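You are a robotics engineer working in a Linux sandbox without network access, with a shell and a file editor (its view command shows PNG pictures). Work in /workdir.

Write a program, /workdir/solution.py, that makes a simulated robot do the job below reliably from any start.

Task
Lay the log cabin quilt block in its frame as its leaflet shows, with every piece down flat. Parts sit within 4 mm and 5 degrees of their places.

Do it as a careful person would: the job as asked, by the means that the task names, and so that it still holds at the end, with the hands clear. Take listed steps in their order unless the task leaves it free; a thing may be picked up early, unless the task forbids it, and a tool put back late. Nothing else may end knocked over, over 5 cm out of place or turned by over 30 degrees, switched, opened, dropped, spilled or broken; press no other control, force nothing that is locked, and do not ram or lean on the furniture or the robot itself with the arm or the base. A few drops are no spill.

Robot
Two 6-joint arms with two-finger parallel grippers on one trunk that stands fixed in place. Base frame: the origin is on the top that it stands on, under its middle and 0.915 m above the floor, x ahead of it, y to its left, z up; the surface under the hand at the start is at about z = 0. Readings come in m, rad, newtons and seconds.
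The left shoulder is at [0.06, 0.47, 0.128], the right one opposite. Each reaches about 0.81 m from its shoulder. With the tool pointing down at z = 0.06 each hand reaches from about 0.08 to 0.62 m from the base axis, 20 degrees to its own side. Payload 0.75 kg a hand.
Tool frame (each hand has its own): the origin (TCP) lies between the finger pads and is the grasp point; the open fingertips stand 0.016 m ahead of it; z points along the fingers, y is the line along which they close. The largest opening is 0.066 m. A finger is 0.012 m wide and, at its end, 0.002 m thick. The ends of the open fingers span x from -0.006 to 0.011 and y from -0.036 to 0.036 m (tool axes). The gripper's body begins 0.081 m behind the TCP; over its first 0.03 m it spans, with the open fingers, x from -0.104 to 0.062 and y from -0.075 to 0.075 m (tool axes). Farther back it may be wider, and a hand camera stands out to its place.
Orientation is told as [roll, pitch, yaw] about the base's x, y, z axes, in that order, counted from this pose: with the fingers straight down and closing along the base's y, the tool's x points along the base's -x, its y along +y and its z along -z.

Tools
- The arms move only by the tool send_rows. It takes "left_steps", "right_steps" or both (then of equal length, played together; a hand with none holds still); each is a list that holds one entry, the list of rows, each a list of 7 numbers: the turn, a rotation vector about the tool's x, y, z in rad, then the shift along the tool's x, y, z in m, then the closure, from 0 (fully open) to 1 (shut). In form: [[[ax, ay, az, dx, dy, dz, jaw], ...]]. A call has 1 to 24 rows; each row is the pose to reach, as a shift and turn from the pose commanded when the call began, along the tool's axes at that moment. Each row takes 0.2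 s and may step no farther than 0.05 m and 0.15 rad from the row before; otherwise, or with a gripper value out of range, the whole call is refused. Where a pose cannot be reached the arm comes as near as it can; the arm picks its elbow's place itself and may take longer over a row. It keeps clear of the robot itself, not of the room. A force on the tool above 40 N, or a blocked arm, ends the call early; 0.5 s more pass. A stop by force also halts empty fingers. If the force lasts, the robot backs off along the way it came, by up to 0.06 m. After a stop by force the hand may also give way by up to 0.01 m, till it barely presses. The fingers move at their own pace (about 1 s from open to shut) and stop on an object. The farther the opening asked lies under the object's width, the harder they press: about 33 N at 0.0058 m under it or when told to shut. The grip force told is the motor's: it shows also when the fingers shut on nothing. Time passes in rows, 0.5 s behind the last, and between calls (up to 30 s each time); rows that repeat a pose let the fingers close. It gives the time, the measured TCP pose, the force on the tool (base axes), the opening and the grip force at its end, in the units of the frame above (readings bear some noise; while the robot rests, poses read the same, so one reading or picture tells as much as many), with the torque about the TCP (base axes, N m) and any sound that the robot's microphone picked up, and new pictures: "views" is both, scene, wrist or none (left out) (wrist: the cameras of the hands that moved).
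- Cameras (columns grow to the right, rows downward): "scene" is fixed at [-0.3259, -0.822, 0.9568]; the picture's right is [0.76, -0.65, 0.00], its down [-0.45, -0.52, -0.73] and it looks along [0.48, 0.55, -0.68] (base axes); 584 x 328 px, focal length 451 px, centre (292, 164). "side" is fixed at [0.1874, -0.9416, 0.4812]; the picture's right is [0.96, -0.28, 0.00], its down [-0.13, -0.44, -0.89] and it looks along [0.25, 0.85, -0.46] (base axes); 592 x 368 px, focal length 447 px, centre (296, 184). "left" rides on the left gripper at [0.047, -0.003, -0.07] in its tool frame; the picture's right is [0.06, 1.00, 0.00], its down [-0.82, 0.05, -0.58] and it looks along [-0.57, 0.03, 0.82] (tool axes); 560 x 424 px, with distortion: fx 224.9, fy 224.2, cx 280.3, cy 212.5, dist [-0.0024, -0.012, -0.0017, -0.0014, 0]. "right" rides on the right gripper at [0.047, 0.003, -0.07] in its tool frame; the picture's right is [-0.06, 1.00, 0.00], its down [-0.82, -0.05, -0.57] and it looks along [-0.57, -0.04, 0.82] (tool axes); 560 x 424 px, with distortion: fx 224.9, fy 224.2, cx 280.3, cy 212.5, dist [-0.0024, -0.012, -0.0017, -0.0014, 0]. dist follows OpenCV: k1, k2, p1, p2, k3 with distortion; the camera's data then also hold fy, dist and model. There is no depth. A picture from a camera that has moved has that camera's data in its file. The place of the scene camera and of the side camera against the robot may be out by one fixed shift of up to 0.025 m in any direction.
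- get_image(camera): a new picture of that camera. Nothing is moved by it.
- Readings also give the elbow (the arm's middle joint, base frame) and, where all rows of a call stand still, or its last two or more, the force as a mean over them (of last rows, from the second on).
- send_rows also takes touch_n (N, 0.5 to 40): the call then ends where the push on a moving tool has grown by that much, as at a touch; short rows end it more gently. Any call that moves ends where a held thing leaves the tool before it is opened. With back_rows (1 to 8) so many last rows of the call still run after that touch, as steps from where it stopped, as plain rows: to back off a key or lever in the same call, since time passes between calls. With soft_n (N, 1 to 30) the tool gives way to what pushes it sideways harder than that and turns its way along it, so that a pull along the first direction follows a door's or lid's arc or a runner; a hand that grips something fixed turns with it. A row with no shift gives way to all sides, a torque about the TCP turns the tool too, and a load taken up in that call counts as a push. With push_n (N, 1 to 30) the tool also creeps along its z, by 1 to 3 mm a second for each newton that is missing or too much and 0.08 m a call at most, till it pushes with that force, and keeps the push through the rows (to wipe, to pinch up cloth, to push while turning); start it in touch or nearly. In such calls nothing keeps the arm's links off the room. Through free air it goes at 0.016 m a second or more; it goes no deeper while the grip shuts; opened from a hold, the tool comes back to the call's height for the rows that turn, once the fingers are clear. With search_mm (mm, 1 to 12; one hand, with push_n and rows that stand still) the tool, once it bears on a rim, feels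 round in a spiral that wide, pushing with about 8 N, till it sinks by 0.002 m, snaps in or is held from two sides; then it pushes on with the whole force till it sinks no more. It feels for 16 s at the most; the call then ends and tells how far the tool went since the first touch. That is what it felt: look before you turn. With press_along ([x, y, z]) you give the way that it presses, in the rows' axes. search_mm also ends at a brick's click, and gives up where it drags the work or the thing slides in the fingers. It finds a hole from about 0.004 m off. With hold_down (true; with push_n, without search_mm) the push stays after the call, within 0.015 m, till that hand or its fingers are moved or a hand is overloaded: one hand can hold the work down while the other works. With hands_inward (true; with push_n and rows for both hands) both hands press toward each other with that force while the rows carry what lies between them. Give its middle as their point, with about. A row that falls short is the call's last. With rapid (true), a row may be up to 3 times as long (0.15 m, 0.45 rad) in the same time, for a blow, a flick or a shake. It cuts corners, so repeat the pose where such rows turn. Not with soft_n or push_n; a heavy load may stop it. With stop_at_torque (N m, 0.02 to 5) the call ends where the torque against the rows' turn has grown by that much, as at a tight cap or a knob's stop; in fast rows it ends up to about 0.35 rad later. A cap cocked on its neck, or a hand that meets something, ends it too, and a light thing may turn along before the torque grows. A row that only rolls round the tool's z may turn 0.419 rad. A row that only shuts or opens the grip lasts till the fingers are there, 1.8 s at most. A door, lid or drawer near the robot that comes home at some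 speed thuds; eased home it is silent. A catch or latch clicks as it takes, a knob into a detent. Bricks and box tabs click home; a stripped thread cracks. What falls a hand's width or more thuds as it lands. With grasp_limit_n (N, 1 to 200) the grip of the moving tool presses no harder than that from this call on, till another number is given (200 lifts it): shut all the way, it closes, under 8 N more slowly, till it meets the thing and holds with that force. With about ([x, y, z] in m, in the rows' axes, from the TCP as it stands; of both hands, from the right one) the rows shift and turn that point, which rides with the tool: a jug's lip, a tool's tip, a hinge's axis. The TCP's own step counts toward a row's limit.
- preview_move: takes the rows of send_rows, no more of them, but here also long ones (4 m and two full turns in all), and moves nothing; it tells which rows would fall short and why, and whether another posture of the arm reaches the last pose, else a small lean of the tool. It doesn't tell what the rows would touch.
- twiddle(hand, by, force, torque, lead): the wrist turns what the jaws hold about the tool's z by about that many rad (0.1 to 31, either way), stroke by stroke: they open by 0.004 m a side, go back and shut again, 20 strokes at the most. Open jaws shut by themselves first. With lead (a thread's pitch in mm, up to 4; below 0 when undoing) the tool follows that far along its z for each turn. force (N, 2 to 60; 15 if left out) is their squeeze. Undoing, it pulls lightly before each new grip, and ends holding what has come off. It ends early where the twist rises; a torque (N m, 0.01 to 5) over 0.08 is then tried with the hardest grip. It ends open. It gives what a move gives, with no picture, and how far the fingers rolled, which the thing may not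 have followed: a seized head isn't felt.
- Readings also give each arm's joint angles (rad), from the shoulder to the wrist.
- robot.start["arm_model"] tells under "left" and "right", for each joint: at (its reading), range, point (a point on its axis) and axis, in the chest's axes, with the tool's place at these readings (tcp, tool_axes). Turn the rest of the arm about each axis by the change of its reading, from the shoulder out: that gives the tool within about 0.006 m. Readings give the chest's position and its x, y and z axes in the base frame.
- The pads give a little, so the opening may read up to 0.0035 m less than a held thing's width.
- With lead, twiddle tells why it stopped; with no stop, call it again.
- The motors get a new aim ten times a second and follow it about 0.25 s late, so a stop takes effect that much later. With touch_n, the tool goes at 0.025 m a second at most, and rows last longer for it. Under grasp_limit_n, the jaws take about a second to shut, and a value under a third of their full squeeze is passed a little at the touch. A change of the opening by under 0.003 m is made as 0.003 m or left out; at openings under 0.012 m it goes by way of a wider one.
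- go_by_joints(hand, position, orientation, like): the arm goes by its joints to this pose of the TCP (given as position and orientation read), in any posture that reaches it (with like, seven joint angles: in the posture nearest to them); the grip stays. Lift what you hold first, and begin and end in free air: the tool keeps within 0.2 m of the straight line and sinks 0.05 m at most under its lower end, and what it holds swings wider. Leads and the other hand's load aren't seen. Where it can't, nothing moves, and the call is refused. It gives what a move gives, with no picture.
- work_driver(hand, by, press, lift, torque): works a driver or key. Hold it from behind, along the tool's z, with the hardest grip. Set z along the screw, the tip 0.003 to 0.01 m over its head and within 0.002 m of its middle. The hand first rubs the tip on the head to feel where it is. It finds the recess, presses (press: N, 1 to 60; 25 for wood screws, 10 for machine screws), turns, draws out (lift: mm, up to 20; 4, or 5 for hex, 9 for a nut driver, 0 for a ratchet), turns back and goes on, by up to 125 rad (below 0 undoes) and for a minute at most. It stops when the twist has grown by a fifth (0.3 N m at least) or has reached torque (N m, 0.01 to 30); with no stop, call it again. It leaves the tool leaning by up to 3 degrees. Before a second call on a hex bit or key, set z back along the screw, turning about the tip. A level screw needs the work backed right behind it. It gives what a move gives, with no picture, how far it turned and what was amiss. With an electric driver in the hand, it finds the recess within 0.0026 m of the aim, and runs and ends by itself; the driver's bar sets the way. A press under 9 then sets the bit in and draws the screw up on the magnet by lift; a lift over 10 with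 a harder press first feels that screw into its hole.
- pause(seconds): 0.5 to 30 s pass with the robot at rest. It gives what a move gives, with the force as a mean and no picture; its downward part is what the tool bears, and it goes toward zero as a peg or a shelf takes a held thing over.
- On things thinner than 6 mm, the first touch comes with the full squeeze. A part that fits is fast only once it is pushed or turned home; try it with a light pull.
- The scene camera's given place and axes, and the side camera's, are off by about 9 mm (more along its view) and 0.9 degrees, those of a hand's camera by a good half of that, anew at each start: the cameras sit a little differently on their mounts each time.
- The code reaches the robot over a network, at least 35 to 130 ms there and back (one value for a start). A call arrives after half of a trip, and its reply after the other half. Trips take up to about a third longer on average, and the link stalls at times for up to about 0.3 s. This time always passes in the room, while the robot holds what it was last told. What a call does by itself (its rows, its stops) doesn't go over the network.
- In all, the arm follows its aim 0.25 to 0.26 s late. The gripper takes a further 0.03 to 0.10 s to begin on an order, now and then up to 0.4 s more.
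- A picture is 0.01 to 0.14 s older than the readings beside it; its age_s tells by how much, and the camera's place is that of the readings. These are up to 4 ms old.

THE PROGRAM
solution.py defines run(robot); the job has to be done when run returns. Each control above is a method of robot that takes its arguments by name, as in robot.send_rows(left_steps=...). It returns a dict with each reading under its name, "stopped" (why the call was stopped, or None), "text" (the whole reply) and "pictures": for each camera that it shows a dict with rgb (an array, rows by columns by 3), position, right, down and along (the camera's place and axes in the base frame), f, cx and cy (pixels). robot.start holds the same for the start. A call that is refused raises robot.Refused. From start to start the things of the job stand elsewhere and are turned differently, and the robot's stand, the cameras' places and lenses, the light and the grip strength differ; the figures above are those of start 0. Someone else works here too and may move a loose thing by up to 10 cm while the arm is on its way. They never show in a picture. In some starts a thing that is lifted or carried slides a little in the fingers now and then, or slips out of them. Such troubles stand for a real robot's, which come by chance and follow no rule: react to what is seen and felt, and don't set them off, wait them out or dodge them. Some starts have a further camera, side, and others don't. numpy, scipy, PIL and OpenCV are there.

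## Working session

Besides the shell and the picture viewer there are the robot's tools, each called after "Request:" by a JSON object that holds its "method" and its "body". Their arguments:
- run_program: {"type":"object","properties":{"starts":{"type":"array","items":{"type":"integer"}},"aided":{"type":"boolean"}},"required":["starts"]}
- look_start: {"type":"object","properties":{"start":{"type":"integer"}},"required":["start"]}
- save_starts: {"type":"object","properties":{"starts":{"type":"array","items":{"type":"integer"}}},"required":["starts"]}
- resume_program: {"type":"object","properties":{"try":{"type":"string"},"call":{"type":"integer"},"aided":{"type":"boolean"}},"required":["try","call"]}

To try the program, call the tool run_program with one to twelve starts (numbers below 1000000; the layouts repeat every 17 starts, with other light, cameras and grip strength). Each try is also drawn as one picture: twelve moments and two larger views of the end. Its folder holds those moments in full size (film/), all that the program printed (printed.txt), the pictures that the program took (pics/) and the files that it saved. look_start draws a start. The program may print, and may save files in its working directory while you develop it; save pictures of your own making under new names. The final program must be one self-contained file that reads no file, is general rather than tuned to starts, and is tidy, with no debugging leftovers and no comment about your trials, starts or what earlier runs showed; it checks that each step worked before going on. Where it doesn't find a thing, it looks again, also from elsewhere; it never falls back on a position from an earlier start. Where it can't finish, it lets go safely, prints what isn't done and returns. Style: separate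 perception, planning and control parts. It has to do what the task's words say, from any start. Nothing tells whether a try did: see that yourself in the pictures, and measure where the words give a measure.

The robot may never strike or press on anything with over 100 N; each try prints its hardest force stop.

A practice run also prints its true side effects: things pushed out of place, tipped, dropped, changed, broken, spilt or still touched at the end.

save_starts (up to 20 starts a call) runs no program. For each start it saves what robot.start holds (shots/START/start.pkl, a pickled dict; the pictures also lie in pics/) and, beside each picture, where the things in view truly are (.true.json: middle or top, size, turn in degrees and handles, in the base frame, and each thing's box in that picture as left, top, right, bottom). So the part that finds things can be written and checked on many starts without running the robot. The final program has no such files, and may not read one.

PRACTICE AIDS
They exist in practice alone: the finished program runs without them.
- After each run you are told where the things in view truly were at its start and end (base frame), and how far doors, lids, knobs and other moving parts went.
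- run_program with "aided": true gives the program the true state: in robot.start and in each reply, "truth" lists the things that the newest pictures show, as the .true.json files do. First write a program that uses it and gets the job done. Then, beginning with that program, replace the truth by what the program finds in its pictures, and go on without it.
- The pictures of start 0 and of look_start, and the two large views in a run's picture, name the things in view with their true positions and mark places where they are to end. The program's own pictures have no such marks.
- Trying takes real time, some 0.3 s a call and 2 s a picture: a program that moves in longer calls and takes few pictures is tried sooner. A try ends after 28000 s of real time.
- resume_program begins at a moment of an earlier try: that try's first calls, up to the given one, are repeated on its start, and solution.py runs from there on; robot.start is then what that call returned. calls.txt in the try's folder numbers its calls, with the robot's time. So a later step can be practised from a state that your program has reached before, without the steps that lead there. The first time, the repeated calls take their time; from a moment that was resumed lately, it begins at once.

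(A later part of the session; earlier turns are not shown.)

```bash
cd /workdir && sed -n 1,330p src/5_planning.py
```

```text
# ======================================================================================
# Planning
# ======================================================================================

CLEAR_HEIGHT = 62 * MM      # what travels stays above this at least
FARTHEST_GRIP = 0.40        # farther ahead the hand would meet what stands behind the work
SHALLOW_GRIP = 5.4 * MM     # so deep the fingers reach down a log that they push to its wall
STEEPEST_GRIP = 25 * DEG    # a hand that leans more would meet the piece's neighbours
LOOKOUTS = ((0.17, 0.05), (0.28, 0.06), (0.16, 0.22), (0.29, 0.22), (0.32, 0.4), (0.19, 0.42))     # ahead, aside
ATTEMPTS = 8                # per step


class Unfinished(Exception):
    """The job cannot be completed."""


class FrameLost(Mishap):
    """The frame has to be looked for from higher up."""


class BadGrip(Mishap):
    """The held piece has to be put down and taken anew."""


def flip_toward(aim, yaw, period):
    """The turn by whole periods that brings the yaw nearest to the aim."""
    return spin(z=period * np.round((aim - yaw) / period))


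# The middle's offset along the seat, the wider gap to the outer wall, the height of the higher
# end's underside, and how far that lies above the other's.
Misfit = namedtuple('Misfit', 'along gap height slant')


class Seat:
    """Where a piece lies once all before it are pushed outward, and the walls around it.

    Its x points to the end that goes in first, the one with the higher wall; side tells which way
    along its y the outer wall is, and is 0 for the hearth.
    """

    def __init__(self, piece, walls):
        """walls maps (axis, sign) to the distance and top of the free space's wall; it is updated."""
        self.size = length, width, height = piece.size
        self.period = piece.period
        along = int(abs(piece.place[0, 0]) < 0.5)
        across, side = 1 - along, int(np.sign(piece.place[1 - along, 3]))
        end = max((1, -1), key=lambda sign: walls[along, sign][1])
        self.first_wall, self.last_wall = walls[along, end][1], walls[along, -end][1]
        self.outer_wall = walls[across, side or 1][1]
        self.slack = walls[along, 1][0] + walls[along, -1][0] - length
        centre = np.array([(walls[axis, 1][0] - walls[axis, -1][0]) / 2 for axis in (0, 1)])
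        if side:
            centre[across] = side * (walls[across, side][0] - width / 2)
            walls[across, side] = (walls[across, side][0] - width, FLOOR + height)
        self.pose = level((*centre, 0), along * np.pi / 2 + (end < 0) * np.pi)
        self.side = side * np.sign(self.pose[across, 1])

    def at(self, along, outward, first_end, last_end):
        """A pose in the frame's axes: off the seat's middle, its ends' undersides at these heights."""
        return (self.pose @ shift(along, outward * self.side, (first_end + last_end) / 2)
                @ spin(y=np.arcsin((last_end - first_end) / self.size[0])) @ shift(z=self.size[2] / 2))

    def lowest(self, depth):
        """How low the piece's underside can go before fingers that hold it so deep meet the wall."""
        return max(FLOOR + 1 * MM, self.outer_wall + 2.2 * MM + depth - self.size[2])

    def way_in(self, lowest):
        """The poses that lead from above the seat to between its walls, and last down to the lowest.

        A log dips one end in, well clear of the walls, and slides up to that end's wall; that
        brings the other end clear, so it can go down level.  The hearth goes straight down.
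        """
        within = max(lowest, self.last_wall - 5 * MM)
        if not self.side:
            return [self.at(0, 0, height, height) for height in (self.first_wall + 3 * MM, within, lowest)]
        first, last = self.first_wall - 4.5 * MM, self.last_wall + 3.5 * MM
        back, ahead, inward = self.slack / 2 - 4.5 * MM, 3 * MM - self.slack / 2, -4 * MM
        return [self.at(back, inward, first + 9.5 * MM, last + 9.5 * MM), self.at(back, inward, first, last),
                self.at(ahead, inward, first, last), self.at(ahead, inward, within, within),
                self.at(ahead, inward, lowest, lowest)]

    def misfit(self, placement):
        """How a piece at a pose in the frame's axes is off the seat."""
        placement = inv(self.pose) @ placement
        ends = apply(placement @ flip_toward(0, yaw_of(placement), self.period),
                     np.array([(1, 0, -1), (-1, 0, -1)]) * self.size / 2)
        gaps = -ends[:, 1] * self.side if self.side else abs(ends[:, 1])
        return Misfit(abs(ends[:, 0].mean()), gaps.max(), ends[:, 2].max(), np.ptp(ends[:, 2]))

    def holds(self, placement):
        """Whether a piece at that pose in the frame's axes is laid."""
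        misfit = self.misfit(placement)
        return (misfit.height < FLOOR + 3 * MM and misfit.along < self.slack / 2 + 1.5 * MM
                and misfit.gap < (1.5 if self.side else 3) * MM)


Grasp = namedtuple('Grasp', 'tool opening depth')


def finger_room(opening):
    """Points that fill the lower part of both fingers, in the tool frame."""
    up, along, out, side = np.meshgrid(np.arange(0, 41, 5) * MM, (0, 0.5, 1), (0, 0.5, 1), (1, -1))
    return np.stack([-4.75 * MM - 0.37 * up + along * (9.5 * MM + 0.57 * up),
                     side * (opening / 2 + out * (3.1 * MM + 0.43 * up)), FINGERTIP - up], -1).reshape(-1, 3)


def grasp_for(scene, piece, pictures):
    """The grasp that is as deep, as near the middle and as wide open as the neighbours allow, both
    the known ones and those that only the pictures show."""
    length, width, height = piece.size
    placement = piece.pose @ flip_toward(yaw_of(pictures[-1].tool @ FINGERS_DOWN), yaw_of(piece.pose), piece.period)
    drawn_back = np.clip(min(0, FARTHEST_GRIP - placement[0, 3]) * placement[0, 0], -length / 4, length / 4)
    others = [along for along in np.linspace(-0.35, 0.35, 11) * (length - 10 * MM)
              if apply(placement, (along, 0, 0))[0] < FARTHEST_GRIP]
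    righting = unit(np.cross(placement[2, :3], (0, 0, -1))) * max(0, tilt_of(placement) - STEEPEST_GRIP)
    options = []
    for along in [drawn_back] + others:
        for depth in (min(11 * MM, 0.6 * height), 6 * MM):
            for play in (8 * MM, 5 * MM, 3 * MM):
                tool = placement @ pose((along, 0, 0), turn(righting)) @ shift(z=height / 2 + FINGERTIP - depth)
                tool = tool @ FINGERS_DOWN
                opening = min(width + 2 * play, Arm.WIDEST)
                fingers = apply(tool, finger_room(opening))
                room = min(scene.clearance(fingers), 2.5 * MM)
                doubt = max(scene.clutter(picture, fingers) for picture in pictures)
                merit = 10 * room + depth + play - 0.2 * abs(along - drawn_back) - ramp(doubt, 0.03, 0.12) / 25
                options.append((merit, Grasp(tool, opening, depth)))
    return max(options, key=itemgetter(0))[1]


class Hand:
    """An arm with its camera."""

    def __init__(self, robot, side):
        self.arm = Arm(robot, side)
        self.camera = HandCamera(robot.start, self.arm.calibration)
        self.outward = 1 if side == 'left' else -1
        self.easy_yaw = -30 * DEG * self.outward
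        self.home = self.station(0.2, 0.22) if side == 'left' else self.station(0.24, 0.37)
        self.parked = False

    def station(self, ahead, aside, height=0.3):
        return self.arm.chain.drawn_in(shift(ahead, aside * self.outward, height) @ FINGERS_DOWN)

    def easiest(self, piece, placement, grip=FINGERS_DOWN):
        """The turn of the piece into itself that spares the wrist, for a pose and a grip."""
        return flip_toward(self.easy_yaw, yaw_of(placement @ inv(grip) @ FINGERS_DOWN), piece.period)

    def reaches(self, piece, placement):
        """Whether it can carry the piece to above that pose."""
        return self.arm.chain.reaches(shift(*placement[:2, 3], CLEAR_HEIGHT + piece.size[2] + 8 * MM) @ FINGERS_DOWN)


class Job:
    JOLT = spread(0.8, 0, 0, 0.4)       # how far the loose frame slides at a touch

    def __init__(self, robot):
        self.left, self.right = self.hands = Hand(robot, 'left'), Hand(robot, 'right')
        self.scene = Scene([hand.arm.calibration for hand in self.hands])
        walls = {(axis, sign): (OPENING, RIM_TOP) for axis in (0, 1) for sign in (1, -1)}
        self.seats = {piece: Seat(piece, walls) for piece in self.scene.pieces}
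        self.active = self.right    # the hand that moved last
        self.holder = None          # the hand that holds scene.held
        self.grip = None            # that piece's pose in its tool frame
        self.origin = None          # where it was taken from
        self.flip = None            # and which way round it is to be put down

    # ---- getting about ----

    def rise(self, hand, tool):
        """How far the hand has to rise from a pose to pass over the work with what it holds."""
        lowest = tool[2, 3] - FINGERTIP - 10 * MM
        if hand is self.holder:
            lowest = apply(tool @ self.grip, self.scene.held.points())[:, 2].min()
        return max(0, max(CLEAR_HEIGHT, self.scene.highest() + 7 * MM) - lowest)

    def aloft(self, hand, tool):
        return hand.arm.chain.drawn_in(shift(z=self.rise(hand, tool)) @ tool)

    def travel(self, hand, goal):
        """Goes up, over and down to the goal, the other hand having made way."""
        for other in self.hands:
            if other is not hand:
                self.park(other)
        self.active, hand.parked = hand, False
        self._fly(hand, goal)

    def _fly(self, hand, goal):
        low = [tool for tool in (hand.arm.tool, goal) if self.rise(hand, tool) > 4 * MM]
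        hand.arm.move(*(self.aloft(hand, tool) for tool in low), goal)

    def park(self, hand):
        if not hand.parked:
            self._fly(hand, hand.home)
            hand.parked = True

    # ---- looking ----

    def picture(self, hand):
        """A new picture.  If the hand holds a piece, it also tells how the piece sits."""
        picture = hand.camera.picture(hand.arm.photograph())
        self.scene.enter(picture)
        if hand is self.holder:
            self.check_hold()
            grip = self.scene.follow_held(picture, self.grip)
            if grip is None:
                raise BadGrip(f'the {self.scene.held.name} is not seen in the fingers')
            self.grip = grip
        return picture

    def see_frame(self, picture, *unsettled):
        scene = self.scene
        if not scene.follow_frame(picture, *unsettled):
            scene.unsettle(scene.frame, spread(5, 0, 0, 2))
            if not scene.follow_frame(picture, *unsettled, anew=True):
                raise FrameLost('the frame is not where it was')

    def see_piece(self, hand, piece, own):
        """Looks at a piece that may have shifted by a spread.  Gives the picture."""
        scene, picture = self.scene, self.picture(hand)
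        if piece.on_frame:
            self.see_frame(picture, piece)
        scene.unsettle(piece, own)
        if not scene.follow_piece(picture, piece):
            piece.lose()
            raise Mishap(f'the {piece.name} is not where it was')
        scene.recognise(picture, piece)
        return picture

    def find_frame(self, hand):
        for ahead, aside in ((0.19, 0.05), (0.28, 0.12), (0.19, 0.22), (0.3, 0.3)):
            self.travel(hand, hand.station(ahead, aside, 0.25))
            if self.scene.find_frame(self.picture(hand)):
                return
        raise Unfinished('the frame is not to be found')

    def calibrate(self, hand):
        for aside in (0.05, 0.2, 0.3):
            hand.arm.set_fingers(25 * MM, wait=False)
            self.travel(hand, hand.station(0.19, aside, 0.25))
            narrow = hand.arm.photograph()
            hand.arm.set_fingers(Arm.WIDEST)
            if hand.camera.calibrate([narrow, hand.arm.photograph()]):
                return
        raise Unfinished(f'the {hand.arm.side} camera does not show the fingers')

    def survey(self, hand):
        """Gets to know the hand's camera, the frame and the pieces on the hand's own tray."""
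        self.calibrate(hand)
        self.find_frame(hand)
        self.park(hand)
        self.scene.find_missing(self.picture(hand))

    def hover(self, hand, piece, placement):
        """Goes to where all of the piece shows, if it lies at that pose."""
        length, _, height = piece.size
        over = level(placement[:3, 3], yaw_of(placement @ hand.easiest(piece, placement)))
        view = over @ shift(-max(0, length / 2 - 25 * MM), 0, height / 2 + 66 * MM) @ FINGERS_DOWN
        self.travel(hand, self.aloft(hand, shift(x=min(0, FARTHEST_GRIP - view[0, 3])) @ view))

    def spot(self, hand, piece):
        """Whether the piece shows from where the hand is; what is doubtful gets a closer look."""
        scene, picture = self.scene, self.picture(hand)
        scene.find_missing(picture)
        if piece.pose is None and scene.find_anyhow(picture, piece, ends=0, share=0.6):
            glimpse, piece.pose = piece.pose, None
            if hand.reaches(piece, glimpse):
                self.hover(hand, piece, glimpse)
                picture = self.picture(hand)
                if piece.on_frame:
                    self.see_frame(picture)
                scene.find_closely(picture, piece)
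        return piece.pose is not None

    def search(self, piece):
        """Looks over the table, first where the piece was last, until it is found."""
        near = [hand for hand in self.hands if piece.trace is not None and hand.reaches(piece, piece.trace)]
        for hand in sorted(self.hands, key=lambda hand: (hand not in near, hand is not self.active)):
            stations = [hand.home] + [hand.station(*place, 0.22) for place in LOOKOUTS]
            if hand in near:
                ahead, aside = piece.trace[:2, 3] * (1, hand.outward)
                stations.insert(0, hand.station(np.clip(ahead - 0.03, 0.16, 0.34), aside, 0.18))
            for station in stations:
                hand.arm.set_fingers(Arm.WIDEST, wait=False)
                self.travel(hand, station)
                if self.spot(hand, piece):
                    return
        raise Unfinished(f'the {piece.name} is not to be found')

    # ---- taking and putting ----

    def seat_of(self, piece):
        return self.scene.frame.pose @ self.seats[piece].pose

    def turning_place(self, hand, piece):
        """The outermost place on the hand's tray that is known to be free, if there is one."""
        places = [each.footing for each in self.scene.pieces
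                  if each.footing is not None and (each.laid or each is piece) and hand.reaches(piece, each.footing)]
        return max(places, key=lambda place: place[1, 3] * hand.outward, default=None)

    def can_go_on(self, hand, piece):
        """Whether the hand gets to where the piece goes next, and not far across, where it is unsteady."""
        if piece.overturned:
            return self.turning_place(hand, piece) is not None
        seat = self.seat_of(piece)
        return hand.reaches(piece, seat) and seat[1, 3] * hand.outward > -0.05

    def hand_for(self, piece):
        able = [hand for hand in (self.right, self.left) if hand.reaches(piece, piece.pose)]
        if not able:
            raise Unfinished(f'the {piece.name} is out of reach')
        return max(able, key=lambda hand: self.can_go_on(hand, piece))

    def pick(self, hand, piece):
        arm, scene = hand.arm, self.scene
        arm.set_fingers(piece.size[1] + 16 * MM, wait=False)
        self.hover(hand, piece, piece.pose)
        pictures = [self.see_piece(hand, piece, piece.freedom(2, 2, 0.5, 0))]
        grasp = grasp_for(scene, piece, pictures)
        arm.move(grasp.tool @ shift(z=-grasp.depth - 10 * MM))
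        pictures.append(self.see_piece(hand, piece, piece.freedom(0.5, 0.5, 0, 0)))
        grasp = grasp_for(scene, piece, pictures)
        if abs(arm.opening - grasp.opening) > 3 * MM:
            arm.set_fingers(grasp.opening)
        arm.move(grasp.tool @ shift(z=-grasp.depth - 4 * MM), grasp.tool, pace=Arm.SLOW, within=1 * MM)
        if piece.on_frame:
            scene.unsettle(scene.frame, self.JOLT / 2)
```

```bash
cd /workdir && sed -n '331,$p' src/5_planning.py
```

```text
        self.origin = piece.pose
        if piece.footing is None:
            piece.footing = level(piece.pose[:3, 3] - (0, 0, piece.size[2] / 2), wrap(yaw_of(piece.pose), np.pi))
        self.take(hand, piece)
        arm.move(self.aloft(hand, arm.tool), pace=Arm.SLOW)
        self.check_hold()

    def take(self, hand, piece):
        """Shuts the fingers on the piece, which brings it into their middle and square to them."""
        grip = inv(hand.arm.tool) @ piece.pose
        side = grip[:3, abs(grip[1, :2]).argmax()]
        self.grip = displaced(grip, np.r_[0, -grip[1, 3], 0, np.cross(side, (0, np.sign(side[1]), 0))])
        self.holder, self.scene.held = hand, piece
        piece.on_frame = False
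        hand.arm.set_fingers(piece.size[1] - 7 * MM)
        self.check_hold()

    def holds(self):
        return -4.5 * MM < self.holder.arm.opening - self.scene.held.size[1] < 2 * MM

    def check_hold(self):
        if not self.holds():
            raise Mishap(f'the {self.scene.held.name} is not in the fingers')

    def let_go(self, base, play=6 * MM):
        """Opens the fingers, so that the piece settles on the height base."""
        arm, piece = self.holder.arm, self.scene.held
        placement = arm.tool @ self.grip
        self.scene.put(piece, level((*placement[:2, 3], base + piece.size[2] / 2), yaw_of(placement)),
                       piece.freedom(1.5, 1.5, 0, 0), arm)
        self.holder = self.scene.held = None
        arm.set_fingers(piece.size[1] + 2 * play)

    def give_up_hold(self, play):
        """Opens the fingers a little, not knowing where the piece will be found."""
        arm, piece = self.holder.arm, self.scene.held
        piece.pose = arm.tool @ self.grip
        piece.lose()
        self.holder = self.scene.held = None
        arm.set_fingers(arm.opening + 2 * play)

    def put_back(self):
        """Returns the held piece to where it was taken from."""
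        hand, tool = self.holder, shift(z=1 * MM) @ self.origin @ inv(self.grip)
        self.travel(hand, self.aloft(hand, tool))
        hand.arm.move(tool, pace=Arm.SLOW)
        self.let_go(self.origin[2, 3] - self.scene.held.size[2] / 2)

    def tool_for(self, placement):
        """The tool's pose that brings the held piece to a pose in the frame's axes."""
        return self.scene.frame.pose @ placement @ self.flip @ inv(self.grip)

    def line_up(self, hand, placement, within):
        """Brings the held piece from behind, where the frame shows best, to a pose above it."""
        self.flip = hand.easiest(self.scene.held, self.scene.frame.pose @ placement, self.grip)
        self.travel(hand, self.aloft(hand, self.tool_for(placement) @ shift(x=60 * MM)))
        for _ in range(6):
            self.see_frame(self.picture(hand))
            miss = difference(self.tool_for(placement), hand.arm.tool)
            if max(abs(miss[:3]).max(), abs(miss[3:]).max() * self.scene.held.size[0] / 2) < within:
                return
            hand.arm.move(self.tool_for(placement), pace=Arm.SLOW, within=within * 0.6)
        raise Mishap(f'the {self.scene.held.name} does not line up')

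    def way_in(self, piece):
        seat = self.seats[piece]
        return seat.way_in(seat.lowest(piece.size[2] / 2 - apply(inv(self.grip), (0, 0, FINGERTIP))[2]))

    def held_misfit(self, hand, piece):
        """Looks how the held piece is off its seat, after it may have touched the frame."""
        self.scene.unsettle(self.scene.frame, self.JOLT)
        self.see_frame(self.picture(hand))
        return self.seats[piece].misfit(inv(self.scene.frame.pose) @ hand.arm.tool @ self.grip)

    def ease(self, hand, piece, *placements):
        """Moves the held piece gently through poses in the frame's axes.  Gives its misfit."""
        hand.arm.move(*map(self.tool_for, placements), pace=Arm.GENTLE)
        misfit = self.held_misfit(hand, piece)
        if misfit.height > self.seats[piece].misfit(placements[-1]).height + 3.5 * MM:
            raise Mishap(f'the {piece.name} does not go down')
        return misfit

    def push_out(self, hand, piece):
        """Lets the log settle, takes it by its very top, so that the fingers clear the outer wall,
        and slides it to that wall."""
        arm, seat = hand.arm, self.seats[piece]
        self.let_go(FLOOR, play=2 * MM)
        excess = FLOOR + piece.size[2] - apply(arm.tool, (0, 0, FINGERTIP))[2] - SHALLOW_GRIP
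        if abs(excess) > 1.1 * MM:
            arm.move(shift(z=excess) @ arm.tool, pace=Arm.GENTLE)
        self.take(hand, piece)
        if self.held_misfit(hand, piece).slant > (2.6 if seat.last_wall == RIM_TOP else 4.5) * MM:
            raise Mishap(f'an end of the {piece.name} is caught on the wall')
        for push in (1.5 * MM, 2 * MM, 3 * MM):
            if self.ease(hand, piece, seat.at(0, push, FLOOR, FLOOR)).gap < 0.7 * MM:
                break

    def insert(self, hand, piece):
        """Lowers the held piece into its seat and lets go."""
        is_log = bool(self.seats[piece].side)
        self.line_up(hand, self.way_in(piece)[0], (2.5 if is_log else 1.3) * MM)
        self.ease(hand, piece, *self.way_in(piece)[1:-1])
        hand.arm.move(self.tool_for(self.way_in(piece)[-1]), pace=Arm.GENTLE)
        if is_log:
            self.push_out(hand, piece)
        self.let_go(FLOOR)
        self.scene.unsettle(self.scene.frame, self.JOLT)

    def hand_on(self, hand, piece):
        """Rests the piece where both hands reach it: on the first log, or else beside the frame."""
        frame, first = self.scene.frame, self.scene.pieces[0]
        spots = [(5 * MM, FLOOR + first.size[2])] * first.laid + [(55 * MM, 0)]
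        for outward, base in spots:
            rest = self.seats[first].at(0, outward, base, base) @ shift(z=(piece.size[2] - first.shape[2]) / 2)
            if all(each.reaches(piece, frame.pose @ rest) for each in self.hands):
                self.line_up(hand, shift(z=20 * MM) @ rest, 3 * MM)
                hand.arm.move(self.tool_for(shift(z=5 * MM) @ rest), self.tool_for(shift(z=0.5 * MM) @ rest),
                              pace=2 * Arm.GENTLE)
                self.let_go(base)
                self.scene.unsettle(frame, self.JOLT)
                return
        raise Unfinished(f'the {piece.name} cannot be handed on')

    def turn_over(self, hand, piece):
        """Stands the held piece on an edge and tips it outward onto its next face."""
        arm, out, (_, width, height) = hand.arm, hand.outward, piece.size
        place = self.turning_place(hand, piece)
        standing = shift(z=height / 2) @ flip_toward(0, yaw_of(inv(self.grip) @ FINGERS_DOWN), piece.period)
        edge = place @ shift(0, -out * height / 2, -1.5 * MM)
        tipped = edge @ spin(x=-out * 50 * DEG) @ shift(y=-out * width / 2) @ standing
        self.origin = place @ standing
        self.travel(hand, self.aloft(hand, tipped @ inv(self.grip)))
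        self.picture(hand)
        tool = tipped @ inv(self.grip)
        arm.move(shift(z=10 * MM) @ tool, pace=Arm.SLOW, within=1.5 * MM)
        arm.move(tool, pace=Arm.GENTLE)
        self.give_up_hold(play=1.7 * MM)
        tool = shift(*place[:3, :3] @ (0, out * 18 * MM, 3 * MM)) @ tool
        arm.move(tool, tool @ shift(z=-50 * MM), pace=2 * Arm.GENTLE)

    def seated(self, piece):
        return (piece.on_frame and not piece.overturned
                and self.seats[piece].holds(inv(self.scene.frame.pose) @ piece.pose))

    def check(self, hand, piece):
        """Looks whether the piece lies flat in its seat."""
        self.hover(hand, piece, piece.pose)
        picture = self.see_piece(hand, piece, piece.freedom(0.5, 0.5, 2, 2))
        if not self.seated(piece):
            raise Mishap(f'the {piece.name} does not sit well')
        flat = level((*piece.pose[:2, 3], FLOOR + piece.size[2] / 2), yaw_of(piece.pose))
        self.scene.put(piece, flat, piece.freedom(0.5, 0.4, 0, 0), picture)
        piece.laid = True

    # ---- the whole ----

    def lay(self, piece):
        """Takes the piece from wherever it is to its seat, by way of the other hand if need be."""
        for _ in range(9):
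            if self.holder is None:
                if piece.pose is None:
                    self.search(piece)
                if self.seated(piece):
                    return self.check(self.active, piece)
                self.pick(self.hand_for(piece), piece)
            if not self.can_go_on(self.holder, piece):
                self.hand_on(self.holder, piece)
            elif piece.overturned:
                self.turn_over(self.holder, piece)
            else:
                self.insert(self.holder, piece)
                return self.check(self.active, piece)
        raise Mishap(f'the {piece.name} does not get upright into a hand that reaches its seat')

    def recover(self, mishap):
        """Gets back to a state from which a step can begin."""
        for hand in self.hands:
            if hand.arm.command is None:
                hand.arm.regain(self.rise(hand, hand.arm.tool), hand.easy_yaw + np.array([-90, 90]) * DEG)
                self.scene.forget_around(hand.arm.tool)     # what it met may not be where it was seen
        if self.holder and not self.holds():
            self.give_up_hold(play=4 * MM)
        if self.holder and isinstance(mishap, BadGrip):
            self.put_back()
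        if isinstance(mishap, FrameLost):
            self.find_frame(self.active)

    def persist(self, step, *arguments):
        """Does a step, and does it again after each mishap."""
        mishap = None
        for _ in range(ATTEMPTS):
            try:
                self.recover(mishap)
                return step(*arguments)
            except Mishap as trouble:
                print(f'Mishap: {trouble}.')
                mishap = trouble
        raise Unfinished(mishap)

    def inspect(self):
        """Looks over the finished block until it has seen every piece in it."""
        hand, unseen = self.right, self.scene.pieces
        hand.arm.set_fingers(Arm.WIDEST, wait=False)
        for back, aside in ((0.06, 0), (0.02, 0.05), (0.02, -0.05)):
            self.travel(hand, hand.arm.chain.drawn_in(self.scene.frame.pose @ shift(-back, aside, 0.22) @ FINGERS_DOWN))
            picture = self.picture(hand)
            self.see_frame(picture)
            unseen = [piece for piece in unseen if not (self.scene.shows(picture, piece) and self.seated(piece))]
            if not unseen:
                return
        for piece in unseen:
            piece.laid = False
        raise Unfinished('the last look does not show every piece in its seat')

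    def work(self):
        for hand in (self.right, self.left):
            self.persist(self.survey, hand)
        for piece in self.scene.pieces:
            self.persist(self.lay, piece)
        self.persist(self.inspect)

    def leave(self):
        if self.holder:
            self.put_back()
        for hand in self.hands:
            self.park(hand)


def run(robot):
    job = Job(robot)
    try:
        job.work()
        print('The quilt block is laid.')
    except Unfinished as reason:
        missing = ', '.join(piece.name for piece in job.scene.pieces if not piece.laid)
        print(f'Not done, as {reason}.  Not laid: {missing or "nothing"}.')
    try:
        job.persist(job.leave)
    except Unfinished as reason:
        print(f'The hands are not clear, as {reason}.')
```

```bash
cd /workdir && sed -n 55,305p src/2_perception.py
```

```text
        self.extent = np.array(data['rgb'].shape[1::-1])
        maps = cv2.initUndistortRectifyMap(lens, np.asarray(data.get('dist', np.zeros(5)), float), None, lens,
                                           tuple(map(int, self.extent)), cv2.CV_32FC1)
        self.rgb = cv2.remap(data['rgb'].astype(np.float32), *maps, cv2.INTER_CUBIC,
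                             borderMode=cv2.BORDER_REPLICATE)
        self.clear = np.zeros(self.rgb.shape[:2], np.float32)       # 1 where the room can be seen
        self.clear[3:-3, 3:-3] = 1
        smooth = np.maximum(cv2.GaussianBlur(self.rgb, (0, 0), 0.8), 1)
        exposure = np.clip(table_white(data['rgb']).mean() / white.mean(), 0.85, 1.15)
        balanced = smooth / white
        balanced += ramp(smooth, 248, 253) * (balanced.max(2, keepdims=True) - balanced)    # a full channel leads
        self._hsv = cv2.cvtColor(np.float32(balanced / exposure), cv2.COLOR_RGB2HSV)
        self._glare = ramp(smooth.max(2), 248, 253) * ramp(smooth.min(2), 215, 230)
        self.tinted = ramp(self._hsv[..., 1], 0.1, 0.16)            # neither table nor tray is
        self._likeness = {}

    def place(self):
        """Brings the poses up to date with the arm's calibration."""
        self.tool = self.calibration.tool(self.angles)
        self.camera = self.tool @ self.mount

    def _hide(self, corners, margin):
        polygon = np.int32(corners.round())
        cv2.fillPoly(self.clear, [polygon], 0)
        cv2.polylines(self.clear, [polygon], True, 0, 2 * margin + 1)

    def hide_fingers(self, opening):
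        for outline in finger_outlines(opening):
            corners = self.pixels(apply(inv(self.mount), outline))
            back = corners[1] + 1000 * unit(corners[0] - corners[1])
            out = corners[-2] + 1000 * unit(corners[-1] - corners[-2])
            self._hide(np.vstack([back, corners[1:-1], out]), 4)

    def hide_piece(self, piece):
        self._hide(self.outline(piece), 3)

    def outline(self, piece):
        return cv2.convexHull(np.float32(self.project(apply(piece.pose, piece.points())).clip(-9999, 9999)))

    def pixels(self, in_camera):
        return in_camera[..., :2] / np.maximum(in_camera[..., 2:], 1e-3) * self.focal + self.centre

    def project(self, points):
        return self.pixels(apply(inv(self.camera), points))

    def rays(self, pixels):
        flat = (pixels - self.centre) / self.focal
        return np.concatenate([flat, np.ones_like(flat[..., :1])], -1) @ self.camera[:3, :3].T

    def likeness(self, material):
        """Per pixel, from 0 to 1, how well its colour suits the material."""
        if material not in self._likeness:
            hue, saturation, value = cv2.split(self._hsv)
            shades = [ramp(abs(wrap(hue - middle, 360)), 1.5 * tolerance, 0.8 * tolerance)
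                      * ramp(saturation, 0.7 * pale - 1e-3, 1.2 * pale) * ramp(saturation, 1.25 * strong, 0.9 * strong)
                      * ramp(value, dark - 0.07, dark + 0.05) * ramp(value, bright + 0.08, bright - 0.04)
                      for middle, tolerance, pale, strong, dark, bright in SHADES[material]]
            self._likeness[material] = np.float32(np.max(shades + [0.8 * self._glare * (material in PALE)], axis=0))
        return self._likeness[material]


def sample(image, pixels):
    """Values of the image at an array of pixels; 0 outside it."""
    if not pixels.size:
        return np.zeros(pixels.shape[:-1] + image.shape[2:], np.float32)
    grid = np.clip(pixels, -9, 9999).astype(np.float32).reshape(len(pixels), -1, 2)
    return cv2.remap(image, grid, None, cv2.INTER_LINEAR).reshape(pixels.shape[:-1] + image.shape[2:])


def face_label(body_index, material, axis, sign):
    return (body_index * len(MATERIALS) + MATERIALS.index(material)) * 6 + 2 * axis + (sign > 0)


def faces_seen(picture, bodies, pixels):
    """The label of the modelled face that each pixel shows, -1 for none."""
    rays = picture.rays(pixels).reshape(-1, 3)
    labels, nearest = np.full(len(rays), -1), np.full(len(rays), np.inf)
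    for index, body in enumerate(bodies):
        origin = apply(inv(body.pose), picture.camera[:3, 3])
        slope = 1 / ((rays @ body.pose[:3, :3]).T + 1e-12)
        for box in body.boxes:
            middle, reach = (box.centre - origin)[:, None] * slope, box.half[:, None] * abs(slope)
            entries = middle - reach
            enter = entries.max(0)
            hit = np.flatnonzero((enter < (middle + reach).min(0)) & (enter > 0) & (enter < nearest))
            axis = entries[:, hit].argmax(0)
            labels[hit] = face_label(index, box.material, axis, -slope[axis, hit])
            nearest[hit] = enter[hit]
    return labels.reshape(pixels.shape[:-1])


def box_edges(box):
    """Per edge its middle, its half as a vector, and its two faces as (axis, sign), the top first."""
    for along, first, second in ((0, 2, 1), (1, 2, 0), (2, 0, 1)):
        for one in (1, -1):
            for other in (1, -1):
                middle = np.zeros(3)
                middle[[first, second]] = one * box.half[first], other * box.half[second]
                yield box.centre + middle, np.eye(3)[along] * box.half[along], ((first, one), (second, other))


class Edges:
    """Points on the model edges that the picture should show, and the search across them."""

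    SPACING = 3 * MM

    def __init__(self, picture, bodies, measured):
        self.picture, self.bodies = picture, bodies
        rows = []
        for index, body in enumerate(bodies):
            if body in measured:
                rows += self._facing_edges(index, body, len(rows))
        table = np.vstack(rows) if rows else np.zeros((0, 15))
        in_camera = apply(inv(picture.camera), table[:, :3])
        table = table[(in_camera[:, 2] > 0.02) & (sample(picture.clear, picture.pixels(in_camera)) > 0.99)]
        pixel = picture.project(table[:, :3])
        along = picture.project(table[:, :3] + table[:, 3:6]) - pixel
        normal = unit(along[:, ::-1] * (1, -1))
        inward = picture.project(table[:, :3] + table[:, 6:9]) - pixel
        normal *= np.where((normal * inward).sum(1) > 0, -1, 1)[:, None]
        around = faces_seen(picture, bodies, pixel[:, None] + normal[:, None] * np.c_[[-3, -0.6, 0.6, 3]])
        looks = np.where(around < 0, -1, around % (6 * len(MATERIALS)))     # faces that look alike show no edge
        materials = np.where(around < 0, -1, looks // 6)
        rounded = (materials[:, 1:3] == MATERIALS.index('rim')).all(1)      # nor do the faces of the rim
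        seen = (around[:, 1] == table[:, 9]) & (looks[:, 1] != looks[:, 2]) & ~rounded
        table, around = table[seen], around[seen]
        self.point, self.pixel, self.normal = table[:, :3], pixel[seen], normal[seen]
        self.owner, self.edge, self.of_top, self.end, self.crease = table[:, 10:15].astype(int).T
        self.length = np.minimum(norm(along[seen], axis=1), 8)
        self.edge_length = np.bincount(self.edge, self.length)[self.edge]
        self.alone = (around[:, 0] == around[:, 1]) & (around[:, 2] == around[:, 3])
        self.inside, self.outside = materials[seen, 1], materials[seen, 3]
        self.merges = (self.inside == self.outside) & (around[:, 3] // (6 * len(MATERIALS)) != self.owner)

    def _facing_edges(self, index, body, number):
        eye, rotation, rows = apply(inv(body.pose), self.picture.camera[:3, 3]), body.pose[:3, :3], []
        for box in body.boxes:
            for middle, half, faces in box_edges(box):
                facing = [face for face in faces if (eye - middle)[face[0]] * face[1] > 0]
                in_shadow = box.material == 'wood' and faces[0] == (2, -1)
                if not facing or in_shadow or norm(half) < 4 * MM:
                    continue
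                face = facing[0]
                other = faces[1] if face == faces[0] else faces[0]
                count = max(3, int(2 * norm(half) / self.SPACING))
                points = middle + np.outer((np.arange(count) + 1) * 2 / (count + 1) - 1, half)
                facts = np.r_[rotation @ half * 2 / (count + 1), -other[1] * MM * rotation[:, other[0]],
                              face_label(index, box.material, *face), index, number + len(rows),
                              faces[0] == (2, 1), faces[1][1] * (faces[1][0] == 0), len(facing) == 2]
                rows.append(np.c_[apply(body.pose, points), np.tile(facts, (count, 1))])
        return rows

    def _across(self, image, reach):
        steps = np.arange(-reach, reach + 0.01, PROFILE_STEP)
        line = self.pixel[:, None] + self.normal[:, None] * steps[:, None]
        along = self.normal[:, None, ::-1] * (1, -1)
        return np.mean([sample(image, line + along * offset) for offset in (-1.5, 0, 1.5)], axis=0)

    def _slopes(self, reach):
        """The change of colour over two pixels at each step across the edges."""
        colours = self._across(self.picture.rgb, reach + 1)
        clear = self._across(self.picture.clear, reach + 1) > 0.99
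        return (colours[:, 4:] - colours[:, :-4]) * (clear[:, 4:] & clear[:, :-4])[..., None]

    def evidence(self, reach):
        """How well each step across each edge suits that edge, by contrast and by colour."""
        slopes = self._slopes(reach)
        strength = norm(slopes, axis=2)
        score = 0.5 * strength / (strength + 20)
        darkening = -slopes.mean(2)
        score += 0.4 * (self.crease & self.of_top)[:, None] * darkening / (abs(darkening) + 15)
        boundary = self.inside != self.outside
        for material in np.unique(np.r_[self.inside, self.outside]):
            if material >= 0:
                likeness = self._across(self.picture.likeness(MATERIALS[material]), reach + 2)
                fall = likeness[:, :-8] - likeness[:, 8:]
                sense = 0.6 * (self.inside == material) - 0.3 * (self.outside == material)
                score += (boundary * sense)[:, None] * fall
        clear = self._across(self.picture.clear, reach) > 0.99
        return np.where(clear, score, 0.15)

    def offsets(self, reach):
        """Where, in pixels, the picture's edge lies across each point, and how strong it is."""
        strength = norm(self._slopes(reach + 1), axis=2)
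        steps = np.arange(-reach, reach + 0.01, PROFILE_STEP)
        inner = strength[:, 2:-2]
        peaks = (inner >= strength[:, 1:-3]) & (inner >= strength[:, 3:-1])
        best = (peaks * inner / (1 + (steps / reach) ** 2)).argmax(1)
        rows = np.arange(len(best))
        before, peak, after = (strength[rows, best + 2 + step] for step in (-2, 0, 2))
        fraction = np.clip((after - before) / (2 * np.maximum(2 * peak - before - after, 1e-3)), -0.5, 0.5)
        return steps[best] + fraction, peak * peaks[rows, best]

    def jacobian(self, measured):
        """Pixels across each edge per shift and turn of the tool, then of each measured body."""
        camera = self.picture.camera
        seen = apply(inv(camera), self.point)
        scaled = self.normal * self.picture.focal / seen[:, 2:]
        push = np.c_[scaled, -(scaled * seen[:, :2]).sum(1) / seen[:, 2]] @ camera[:3, :3].T

        def about(placement):
            return np.c_[push, np.cross(self.point - placement[:3, 3], push)]

        return np.hstack([-about(self.picture.tool)] +
                         [about(body.pose) * (self.owner == self.bodies.index(body))[:, None] for body in measured])


def best_step(evidence, weights, jacobian, offset):
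    """The step, in spreads, that brings the most evidence onto the edges: a cross-entropy search.
    offset is how many spreads the pose already lies from the expected one."""
    random = np.random.default_rng(0)
    middle = evidence.shape[1] // 2
    rows = np.arange(len(evidence)) * evidence.shape[1]
    mean, covariance = np.zeros(len(offset)), np.eye(len(offset)) * 1.5
    best = mean
    for blur in (5, 4, 3, 2, 1.5, 1):
        smooth = gaussian_filter1d(evidence, blur, axis=1)
        smooth[:, [0, -1]] = 0
        steps = random.multivariate_normal(mean, covariance + 1e-6 * np.eye(len(mean)), 1200)
        steps[0], steps[1] = 0, best
        columns = np.clip(steps @ jacobian.T / PROFILE_STEP + middle + 0.5, 0, 2 * middle).astype(int)
        merit = 80 * smooth.ravel()[columns + rows] @ weights / weights.sum() - 0.5 * ((steps + offset) ** 2).sum(1)
        elite = steps[np.argsort(-merit)[:50]]
        best, mean, covariance = elite[0], elite.mean(0), 1.5 * np.atleast_2d(np.cov(elite.T))
    return best


class Support(namedtuple('Support', 'length edges ends colour')):
    @property
    def merit(self):
        return self.edges + 0.3 * self.colour

    def confirms(self, ends, share):
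        """The picture shows a piece there, with at least so many ends and that share of its edges."""
        return (self.length > 60 and self.edges > share and self.colour > share - 0.15
                and sum(end > 0.35 for end in self.ends) >= ends and min(self.ends, default=1) > 0.12)


class Belief:
    """The covariance of the errors of some things' estimates, as a Kalman filter keeps it."""

    def __init__(self, things):
        ends = np.cumsum([thing.UNKNOWNS for thing in things])
        self.slots = {thing: slice(end - thing.UNKNOWNS, end) for thing, end in zip(things, ends)}
        self.covariance = np.zeros((ends[-1], ends[-1]))

    def fade(self, thing, kept):
        """Keeps only this share of each of the thing's errors."""
        shares = np.ones(len(self.covariance))
        shares[self.slots[thing]] = kept
        self.covariance *= np.outer(shares, shares)
```

```bash
cd /workdir && cat dev/lib.py dev/h4.py dev/i1.py dev/hooks.py dev/extra_plain.py dev/build.sh; ls dev/snaps* 2>/dev/null | head -80; ls runs | tail -20
```

```text
import sys,pickle,glob,json,time
for _f in sorted(glob.glob('/workdir/src/[0-9]_*.py')): exec(compile(open(_f).read(),_f,'exec'))
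np.set_printoptions(suppress=True,linewidth=200,precision=3)
def read_cam(p): return pose(p['position'],Rotation.from_matrix(np.c_[p['right'],p['down'],p['along']]).as_matrix())
def draw(pic,bodies,measured=None,z=2,text=''):
    im=np.clip(pic.rgb[...,::-1]*(.6+.4*pic.clear[...,None]),0,255).astype(np.uint8)
    im=cv2.resize(im,None,fx=z,fy=z,interpolation=cv2.INTER_CUBIC)
    e=Edges(pic,bodies,measured or bodies)
    if len(e.point):
        o,s=e.offsets(2)
        for p,a,b,al in zip(e.pixel,o,s,e.alone):
            c=((0,255,0) if al else (255,255,0)) if abs(a)<(1 if al else 2) and b>9 else (0,0,255)
            cv2.circle(im,tuple(np.int32((p+.5)*z*16-8).tolist()),int(z*10),c,-1,cv2.LINE_AA,4)
    im=np.ascontiguousarray(im[::-1,::-1]);cv2.putText(im,text,(5,18),0,.5,(0,255,255),1,cv2.LINE_AA)
    return im
def sheet(ims,path,cols=3):
    ims=list(ims)
    while len(ims)%cols: ims.append(ims[0]*0)
    cv2.imwrite(path,np.vstack([np.hstack(ims[i:i+cols]) for i in range(0,len(ims),cols)]))
U=np.array([MM]*3+[DEG]*3)
import os
class Replay:
    class Refused(Exception): pass
    def __init__(s,run):
        d=f'/workdir/runs/{run}'; s.start,s.replies=pickle.load(open(d+'/replies.pkl','rb')); s.n=0
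        pngs=[f for f in sorted(glob.glob(d+'/pics/*.png'),key=lambda f:int(os.path.basename(f).split('_')[0])) if not os.path.basename(f).startswith('000_')]
        s.png=dict(zip([i for i,(n,_) in enumerate(s.replies) if n=='get_image'],pngs))
    def reply(s,i):
        n,r=s.replies[i]
        if n=='get_image': r={**r,'pictures':{c:{**p,'rgb':cv2.imread(s.png[i])[...,::-1].copy()} for c,p in r['pictures'].items()}}
        return r
    def __getattr__(s,name):
        def f(**k):
            if s.n>=len(s.replies) or s.replies[s.n][0]!=name: raise KeyboardInterrupt(f'diverged at {s.n}')
            s.n+=1; return s.reply(s.n-1)
        return f
_cache={}
def snaps(run):
    if run not in _cache: _cache[run]=Replay(run),pickle.load(open(f'/workdir/runs/{run}/snaps.pkl','rb'))
    return _cache[run]
def restore(run,call,after=False):
    """job, hand, picture as they were when the picture of this call came in (after: when the next move began)"""
    rb,ss=snaps(run); s=ss[call,after]; job=Job(rb); sc=job.scene
    for h,(est,mount,white,reply) in zip(job.hands,s['hands']):
        h.arm.calibration.estimate=est.copy(); h.camera.mount=mount; h.camera.white=white; h.arm.reply=rb.start if reply<0 else rb.replies[reply][1]
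    for b,(p,on,laid) in zip([sc.frame]+sc.pieces,s['bodies']):
        b.pose=p
        if b is not sc.frame: b.on_frame,b.laid=on,laid
    sc.belief.covariance=s['cov'].copy(); hand=job.hands[s['hand']]
    if s['held'] is not None: sc.held=sc.pieces[s['held']]; job.holder=job.hands[s['holder']]; job.grip=s['grip']
    pic=hand.camera.picture({**hand.arm.reply,'pictures':rb.reply(call-1)['pictures']})
    return job,hand,pic
exec(open('/workdir/dev/lib.py').read())
import re
seen=set();runs=[]
for run in sorted(os.listdir('/workdir/runs'),reverse=True):
    if not os.path.exists(f'/workdir/runs/{run}/snaps.pkl') or run.split('_')[1] in seen or run<'013' or run=='017_start25': continue
    seen.add(run.split('_')[1]);runs.append(run)
SUP=[]
_o=Fit.support
def sup(s,*b):
    r=_o(s,*b);SUP.append(r);return r
Fit.support=sup
for run in runs[int(sys.argv[1])::2]:
    L=open(f'/workdir/runs/{run}/log.txt').read();calls=sorted({int(c) for c in re.findall(r'\[ *(\d+) +\d+\]   find_piece',L)})[:2]
    out=[]
    for c,names in zip(calls,((4,5,6,7,8,9,10,12),(0,1,2,3,11))):
        job,h,pic=restore(run,c);sc=job.scene
        for i,p in enumerate(sc.pieces):
            if p.pose is None:
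                SUP.clear();f=sc.find_on_tray(pic,p,2)
                if f!=(i in names): out.append(f'{c} {"FALSE" if f else "miss"} {p.name}'+''.join(f' (e{r.edges:.2f} c{r.colour:.2f} {np.round(r.ends,2)})' for r in sorted(SUP,key=lambda r:-r.edges-r.colour)[:1]))
    print(run,'; '.join(out))
exec(open('/workdir/dev/f1.py').read().split("if __name__")[0])
FITS=[]
_o=Fit.support
def sup(s,*b):
    r=_o(s,*b);FITS.append((r,b[0].pose));return r
Fit.support=sup
def rp(p):
    e=Rotation.from_matrix(p[:3,:3]).as_euler('xyz')/DEG;return np.r_[p[:3,3]/MM,e]
if __name__=='__main__':
  ims=[]
  for a in sys.argv[1:]:
    run,c,name=a.split(':');run=run.replace('_','_start')
    job,h,pic=restore(run,int(c));p=job.scene.pieces[int(name)];FITS.clear();t=time.time()
    f=job.scene.find_anyhow(pic,p,0,.6);print(a,f,len(FITS),'%.1fs'%(time.time()-t),f and (rp(p.pose),p.on_side))
    for r,q in sorted(FITS,key=lambda x:-x[0].merit)[:4]: print('    %.2f e%.2f c%.2f L%.0f'%(r.merit,r.edges,r.colour,r.length),np.array(r.ends),rp(q))
    ims.append(draw(pic,job.scene.bodies(),[p] if f else None,z=1.1,text=a))
  sheet(ims,'/workdir/v/o.jpg',3)


# ---------------- development hooks ----------------
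import sys as _sys, pickle as _pickle, time as _time, os as _os, traceback as _tb
np.set_printoptions(suppress=True, linewidth=200, precision=1)
_LOG = open('log.txt', 'w'); _S = dict(n=0, call=0, t=0, job=None, replies=[]); _ims = []
def log(*a):
    print(f'[{_S["call"]:3d} {_S["t"]:5.0f}]', *a, file=_LOG); _LOG.flush()
_print = print
def print(*a, **k):
    _print(*a, **k)
    if 'file' not in k: log('PRINT', *a)
_U = np.array([MM] * 3 + [DEG] * 3)
def _draw(pic, bodies, measured=None, z=1.5, text=''):
    im = np.clip(pic.rgb[..., ::-1] * (.7 + .3 * pic.clear[..., None]), 0, 255).astype(np.uint8)
    im = cv2.resize(im, None, fx=z, fy=z, interpolation=cv2.INTER_CUBIC)
    e = Edges(pic, bodies, measured or bodies)
    if len(e.point):
        o, s = e.offsets(2)
        for p, a, b, al in zip(e.pixel, o, s, e.alone):
            c = ((0, 255, 0) if al else (255, 255, 0)) if abs(a) < (1 if al else 2) and b > 9 else (0, 0, 255)
            cv2.circle(im, tuple(np.int32((p + .5) * z * 16 - 8).tolist()), int(z * 10), c, -1, cv2.LINE_AA, 4)
    im = np.ascontiguousarray(im[::-1, ::-1]); cv2.putText(im, text, (5, 18), 0, .55, (0, 255, 255), 1, cv2.LINE_AA)
    return im
def _save(pic, bodies, text, measured=None):
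    _os.makedirs('ov', exist_ok=True); _S['n'] += 1
    cv2.imwrite(f'ov/{_S["call"]:03d}_{_S["n"]:03d}.jpg', _draw(pic, bodies, measured, text=f'{_S["call"]} {text}'), [1, 85])
def _wrap(cls, name):
    def deco(f):
        old = getattr(cls, name); setattr(cls, name, lambda *a, **k: f(old, *a, **k))
    return deco
_sup = []
@_wrap(Fit, 'support')
def _(old, s, *b):
    r = old(s, *b); _sup[:] = [f'L{r.length:.0f} e{r.edges:.2f} c{r.colour:.2f} ends{[round(float(x),2) for x in r.ends]}', s]
    return r
@_wrap(Fit, 'conclude')
def _(old, s, ok):
    body = s.measured[0]; y = s.root @ s.moved
    a = inv(s.first[body]) @ s.picture.calibration._tool(s.picture.angles, s.first[s.picture.calibration]); b = inv(body.pose) @ s.picture.tool
    log('  follow', body.name, ok, _sup[0], 'rel', difference(b, a) / _U, 'chi %.1f' % norm(s.moved), 'at', body.pose[:3, 3] / MM, round(yaw_of(body.pose) / DEG, 1))
    _save(s.picture, s.bodies, f'{"" if ok else "FAILED "}follow {body.name} {_sup[0]}', s.measured)
    return old(s, ok)
_match = []
@_wrap(Print, '_settle')
def _(old, s, *a):
    r = old(s, *a); _match.append(round(float(r[0]), 2)); return r
@_wrap(Print, 'locate')
def _(old, s, pic, guess):
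    _match.clear(); r = old(s, pic, guess); sc = _S['job'].scene
    if sc.held is None:
        piece = next(p for p in sc.pieces if s in (p.print, p.top))
        log('  print', piece.name, 'top' if s is piece.top else 'other', _match, None if r is None else difference(inv(guess) @ r, pose()) / _U)
        if r is not None: keep, piece.pose = piece.pose, r; _save(pic, sc.bodies(), f'print {_match}', [piece]); piece.pose = keep
    return r
@_wrap(Job, '__init__')
def _(old, s, robot): old(s, robot); _S['job'] = s
@_wrap(Scene, 'follow_held')
def _(old, s, pic, grip):
    clear = pic.clear.copy(); _sup[:] = ['']; r = old(s, pic, grip)
    nominal = inv(shift(z=s.held.size[2] / 2 + FINGERTIP) @ FINGERS_DOWN)
    log('  held', _match, _sup[0], None if r is None else difference(inv(nominal) @ r, pose()) / _U, 'SLID %.1f' % ((r[2, 3] - grip[2, 3]) / MM) if r is not None and abs(r[2, 3] - grip[2, 3]) > 1e-3 else '')
    after, pic.clear = pic.clear, clear; _save(pic, s.bodies() + [s.held], f'held {r is not None} {_match} {_sup[0]}', [s.held]); pic.clear = after
    return r
@_wrap(Scene, 'shows')
def _(old, s, pic, piece):
    r = old(s, pic, piece); log('  shows', piece.name, r); return r
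@_wrap(Scene, 'find_frame')
def _(old, s, pic):
    r = old(s, pic); log('  find_frame', r, _sup[:1], s.frame.pose is not None and (s.frame.pose[:2, 3] / MM, round(yaw_of(s.frame.pose) / DEG, 1)))
    r or _save(pic, s.bodies(), f'find_frame {r}'); return r
for _n in ('find_on_tray', 'find_anyhow'):
    def _mk(n):
        @_wrap(Scene, n)
        def _(old, s, pic, piece, *a, **k):
            r = old(s, pic, piece, *a, **k)
            if r or k.get('ends') != 2:
                log('  find_piece', n, k, piece.name, r, r and (piece.pose[:3, 3] / MM, Rotation.from_matrix(piece.pose[:3, :3]).as_euler('xyz') / DEG, 'frame' * int(piece.on_frame), 'SIDE' * int(piece.on_side), piece.tumbles))
                _save(pic, s.bodies(), f'{n} {piece.name} {r}')
            return r
    _mk(_n)
@_wrap(Arm, 'move')
def _(old, s, *goals, **k):
    c = _S['call']
    old(s, *goals, **k)
    log('  move', s.side[0], goals[-1][:3, 3] / MM, round(yaw_of(goals[-1] @ FINGERS_DOWN) / DEG), 'miss', difference(s.tool, goals[-1]) / _U, 'calls', _S['call'] - c, 'op', round(s.opening / MM, 1))
@_wrap(Seat, 'misfit')
def _(old, s, placement):
    r = old(s, placement)
    if _sys._getframe(2).f_code.co_name == 'ease': return r
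    q = inv(s.pose) @ placement; e = apply(q @ flip_toward(0, yaw_of(q), s.period), np.array([(1, 0, -1), (-1, 0, -1)]) * s.size / 2); e = e[np.argsort(-e[:, 0])]
    log('  MISFIT along %.1f' % (e[:, 0].mean() / MM), 'outward', e[:, 1] * (s.side or 1) / MM, 'up', (e[:, 2] - FLOOR) / MM); return r
@_wrap(HandCamera, 'calibrate')
def _(old, s, replies):
    m = s.mount; r = old(s, replies); log('  mount', s.side, r, difference(s.mount, m) / _U); return r
for _n in [n for n in ('pick', 'insert', 'hand_on', 'check', 'search', 'let_go', 'inspect', 'nudge', 'push_out', 'survey', 'put_back', 'turn_over', 'give_up_hold') if hasattr(Job, n)]:
    def _mk(n):
        @_wrap(Job, n)
        def _(old, s, *a, **k):
            log(n.upper(), *[x.name if hasattr(x, 'name') else x.arm.side for x in a if isinstance(x, (Piece, Hand))]); return old(s, *a, **k)
    _mk(_n)
class _Spy:
    def __init__(s, robot): s._r = robot; s.start = robot.start; s.Refused = robot.Refused
    def __getattr__(s, n):
        f = getattr(s._r, n)
        def g(**k):
            r = f(**k); _S['call'] += 1; _S['t'] = r.get('t', _S['t'])
            if r.get('stopped') or 'sound' in r['text'] or 'heard' in r['text']: log('REPLY', r['stopped'], [l for l in r['text'].split('\n') if not l.startswith(('left_', 'right_', 'chest'))])
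            _S['replies'].append((n, {**r, 'pictures': {c: {a: b for a, b in p.items() if a != 'rgb'} for c, p in r['pictures'].items()}}))
            return r
        return g
_run = run
def run(robot):
    t0 = _time.process_time()
    try: _run(_Spy(robot))
    except Exception: log(_tb.format_exc()); raise
    finally:
        _pickle.dump((robot.start, _S['replies']), open('replies.pkl', 'wb')); log('cpu', round(_time.process_time() - t0))
ATTEMPTS = 5
#!/bin/sh
cd /workdir && cat src/[0-9]_*.py > solution.py
[ "$1" = final ] || cat dev/hooks.py >> solution.py
[ -f dev/extra.py ] && [ "$1" != final ] && cat dev/extra.py >> solution.py
python3 -m py_compile solution.py && rm -rf __pycache__ && wc -l solution.py
017_start29
017_start30
021_start31
021_start32
021_start33
021_start34
021_start35
021_start36
021_start37
021_start38
022_start31
022_start32
023_start22
023_start25
023_start33
023_start34
023_start35
023_start36
023_start37
023_start38
```

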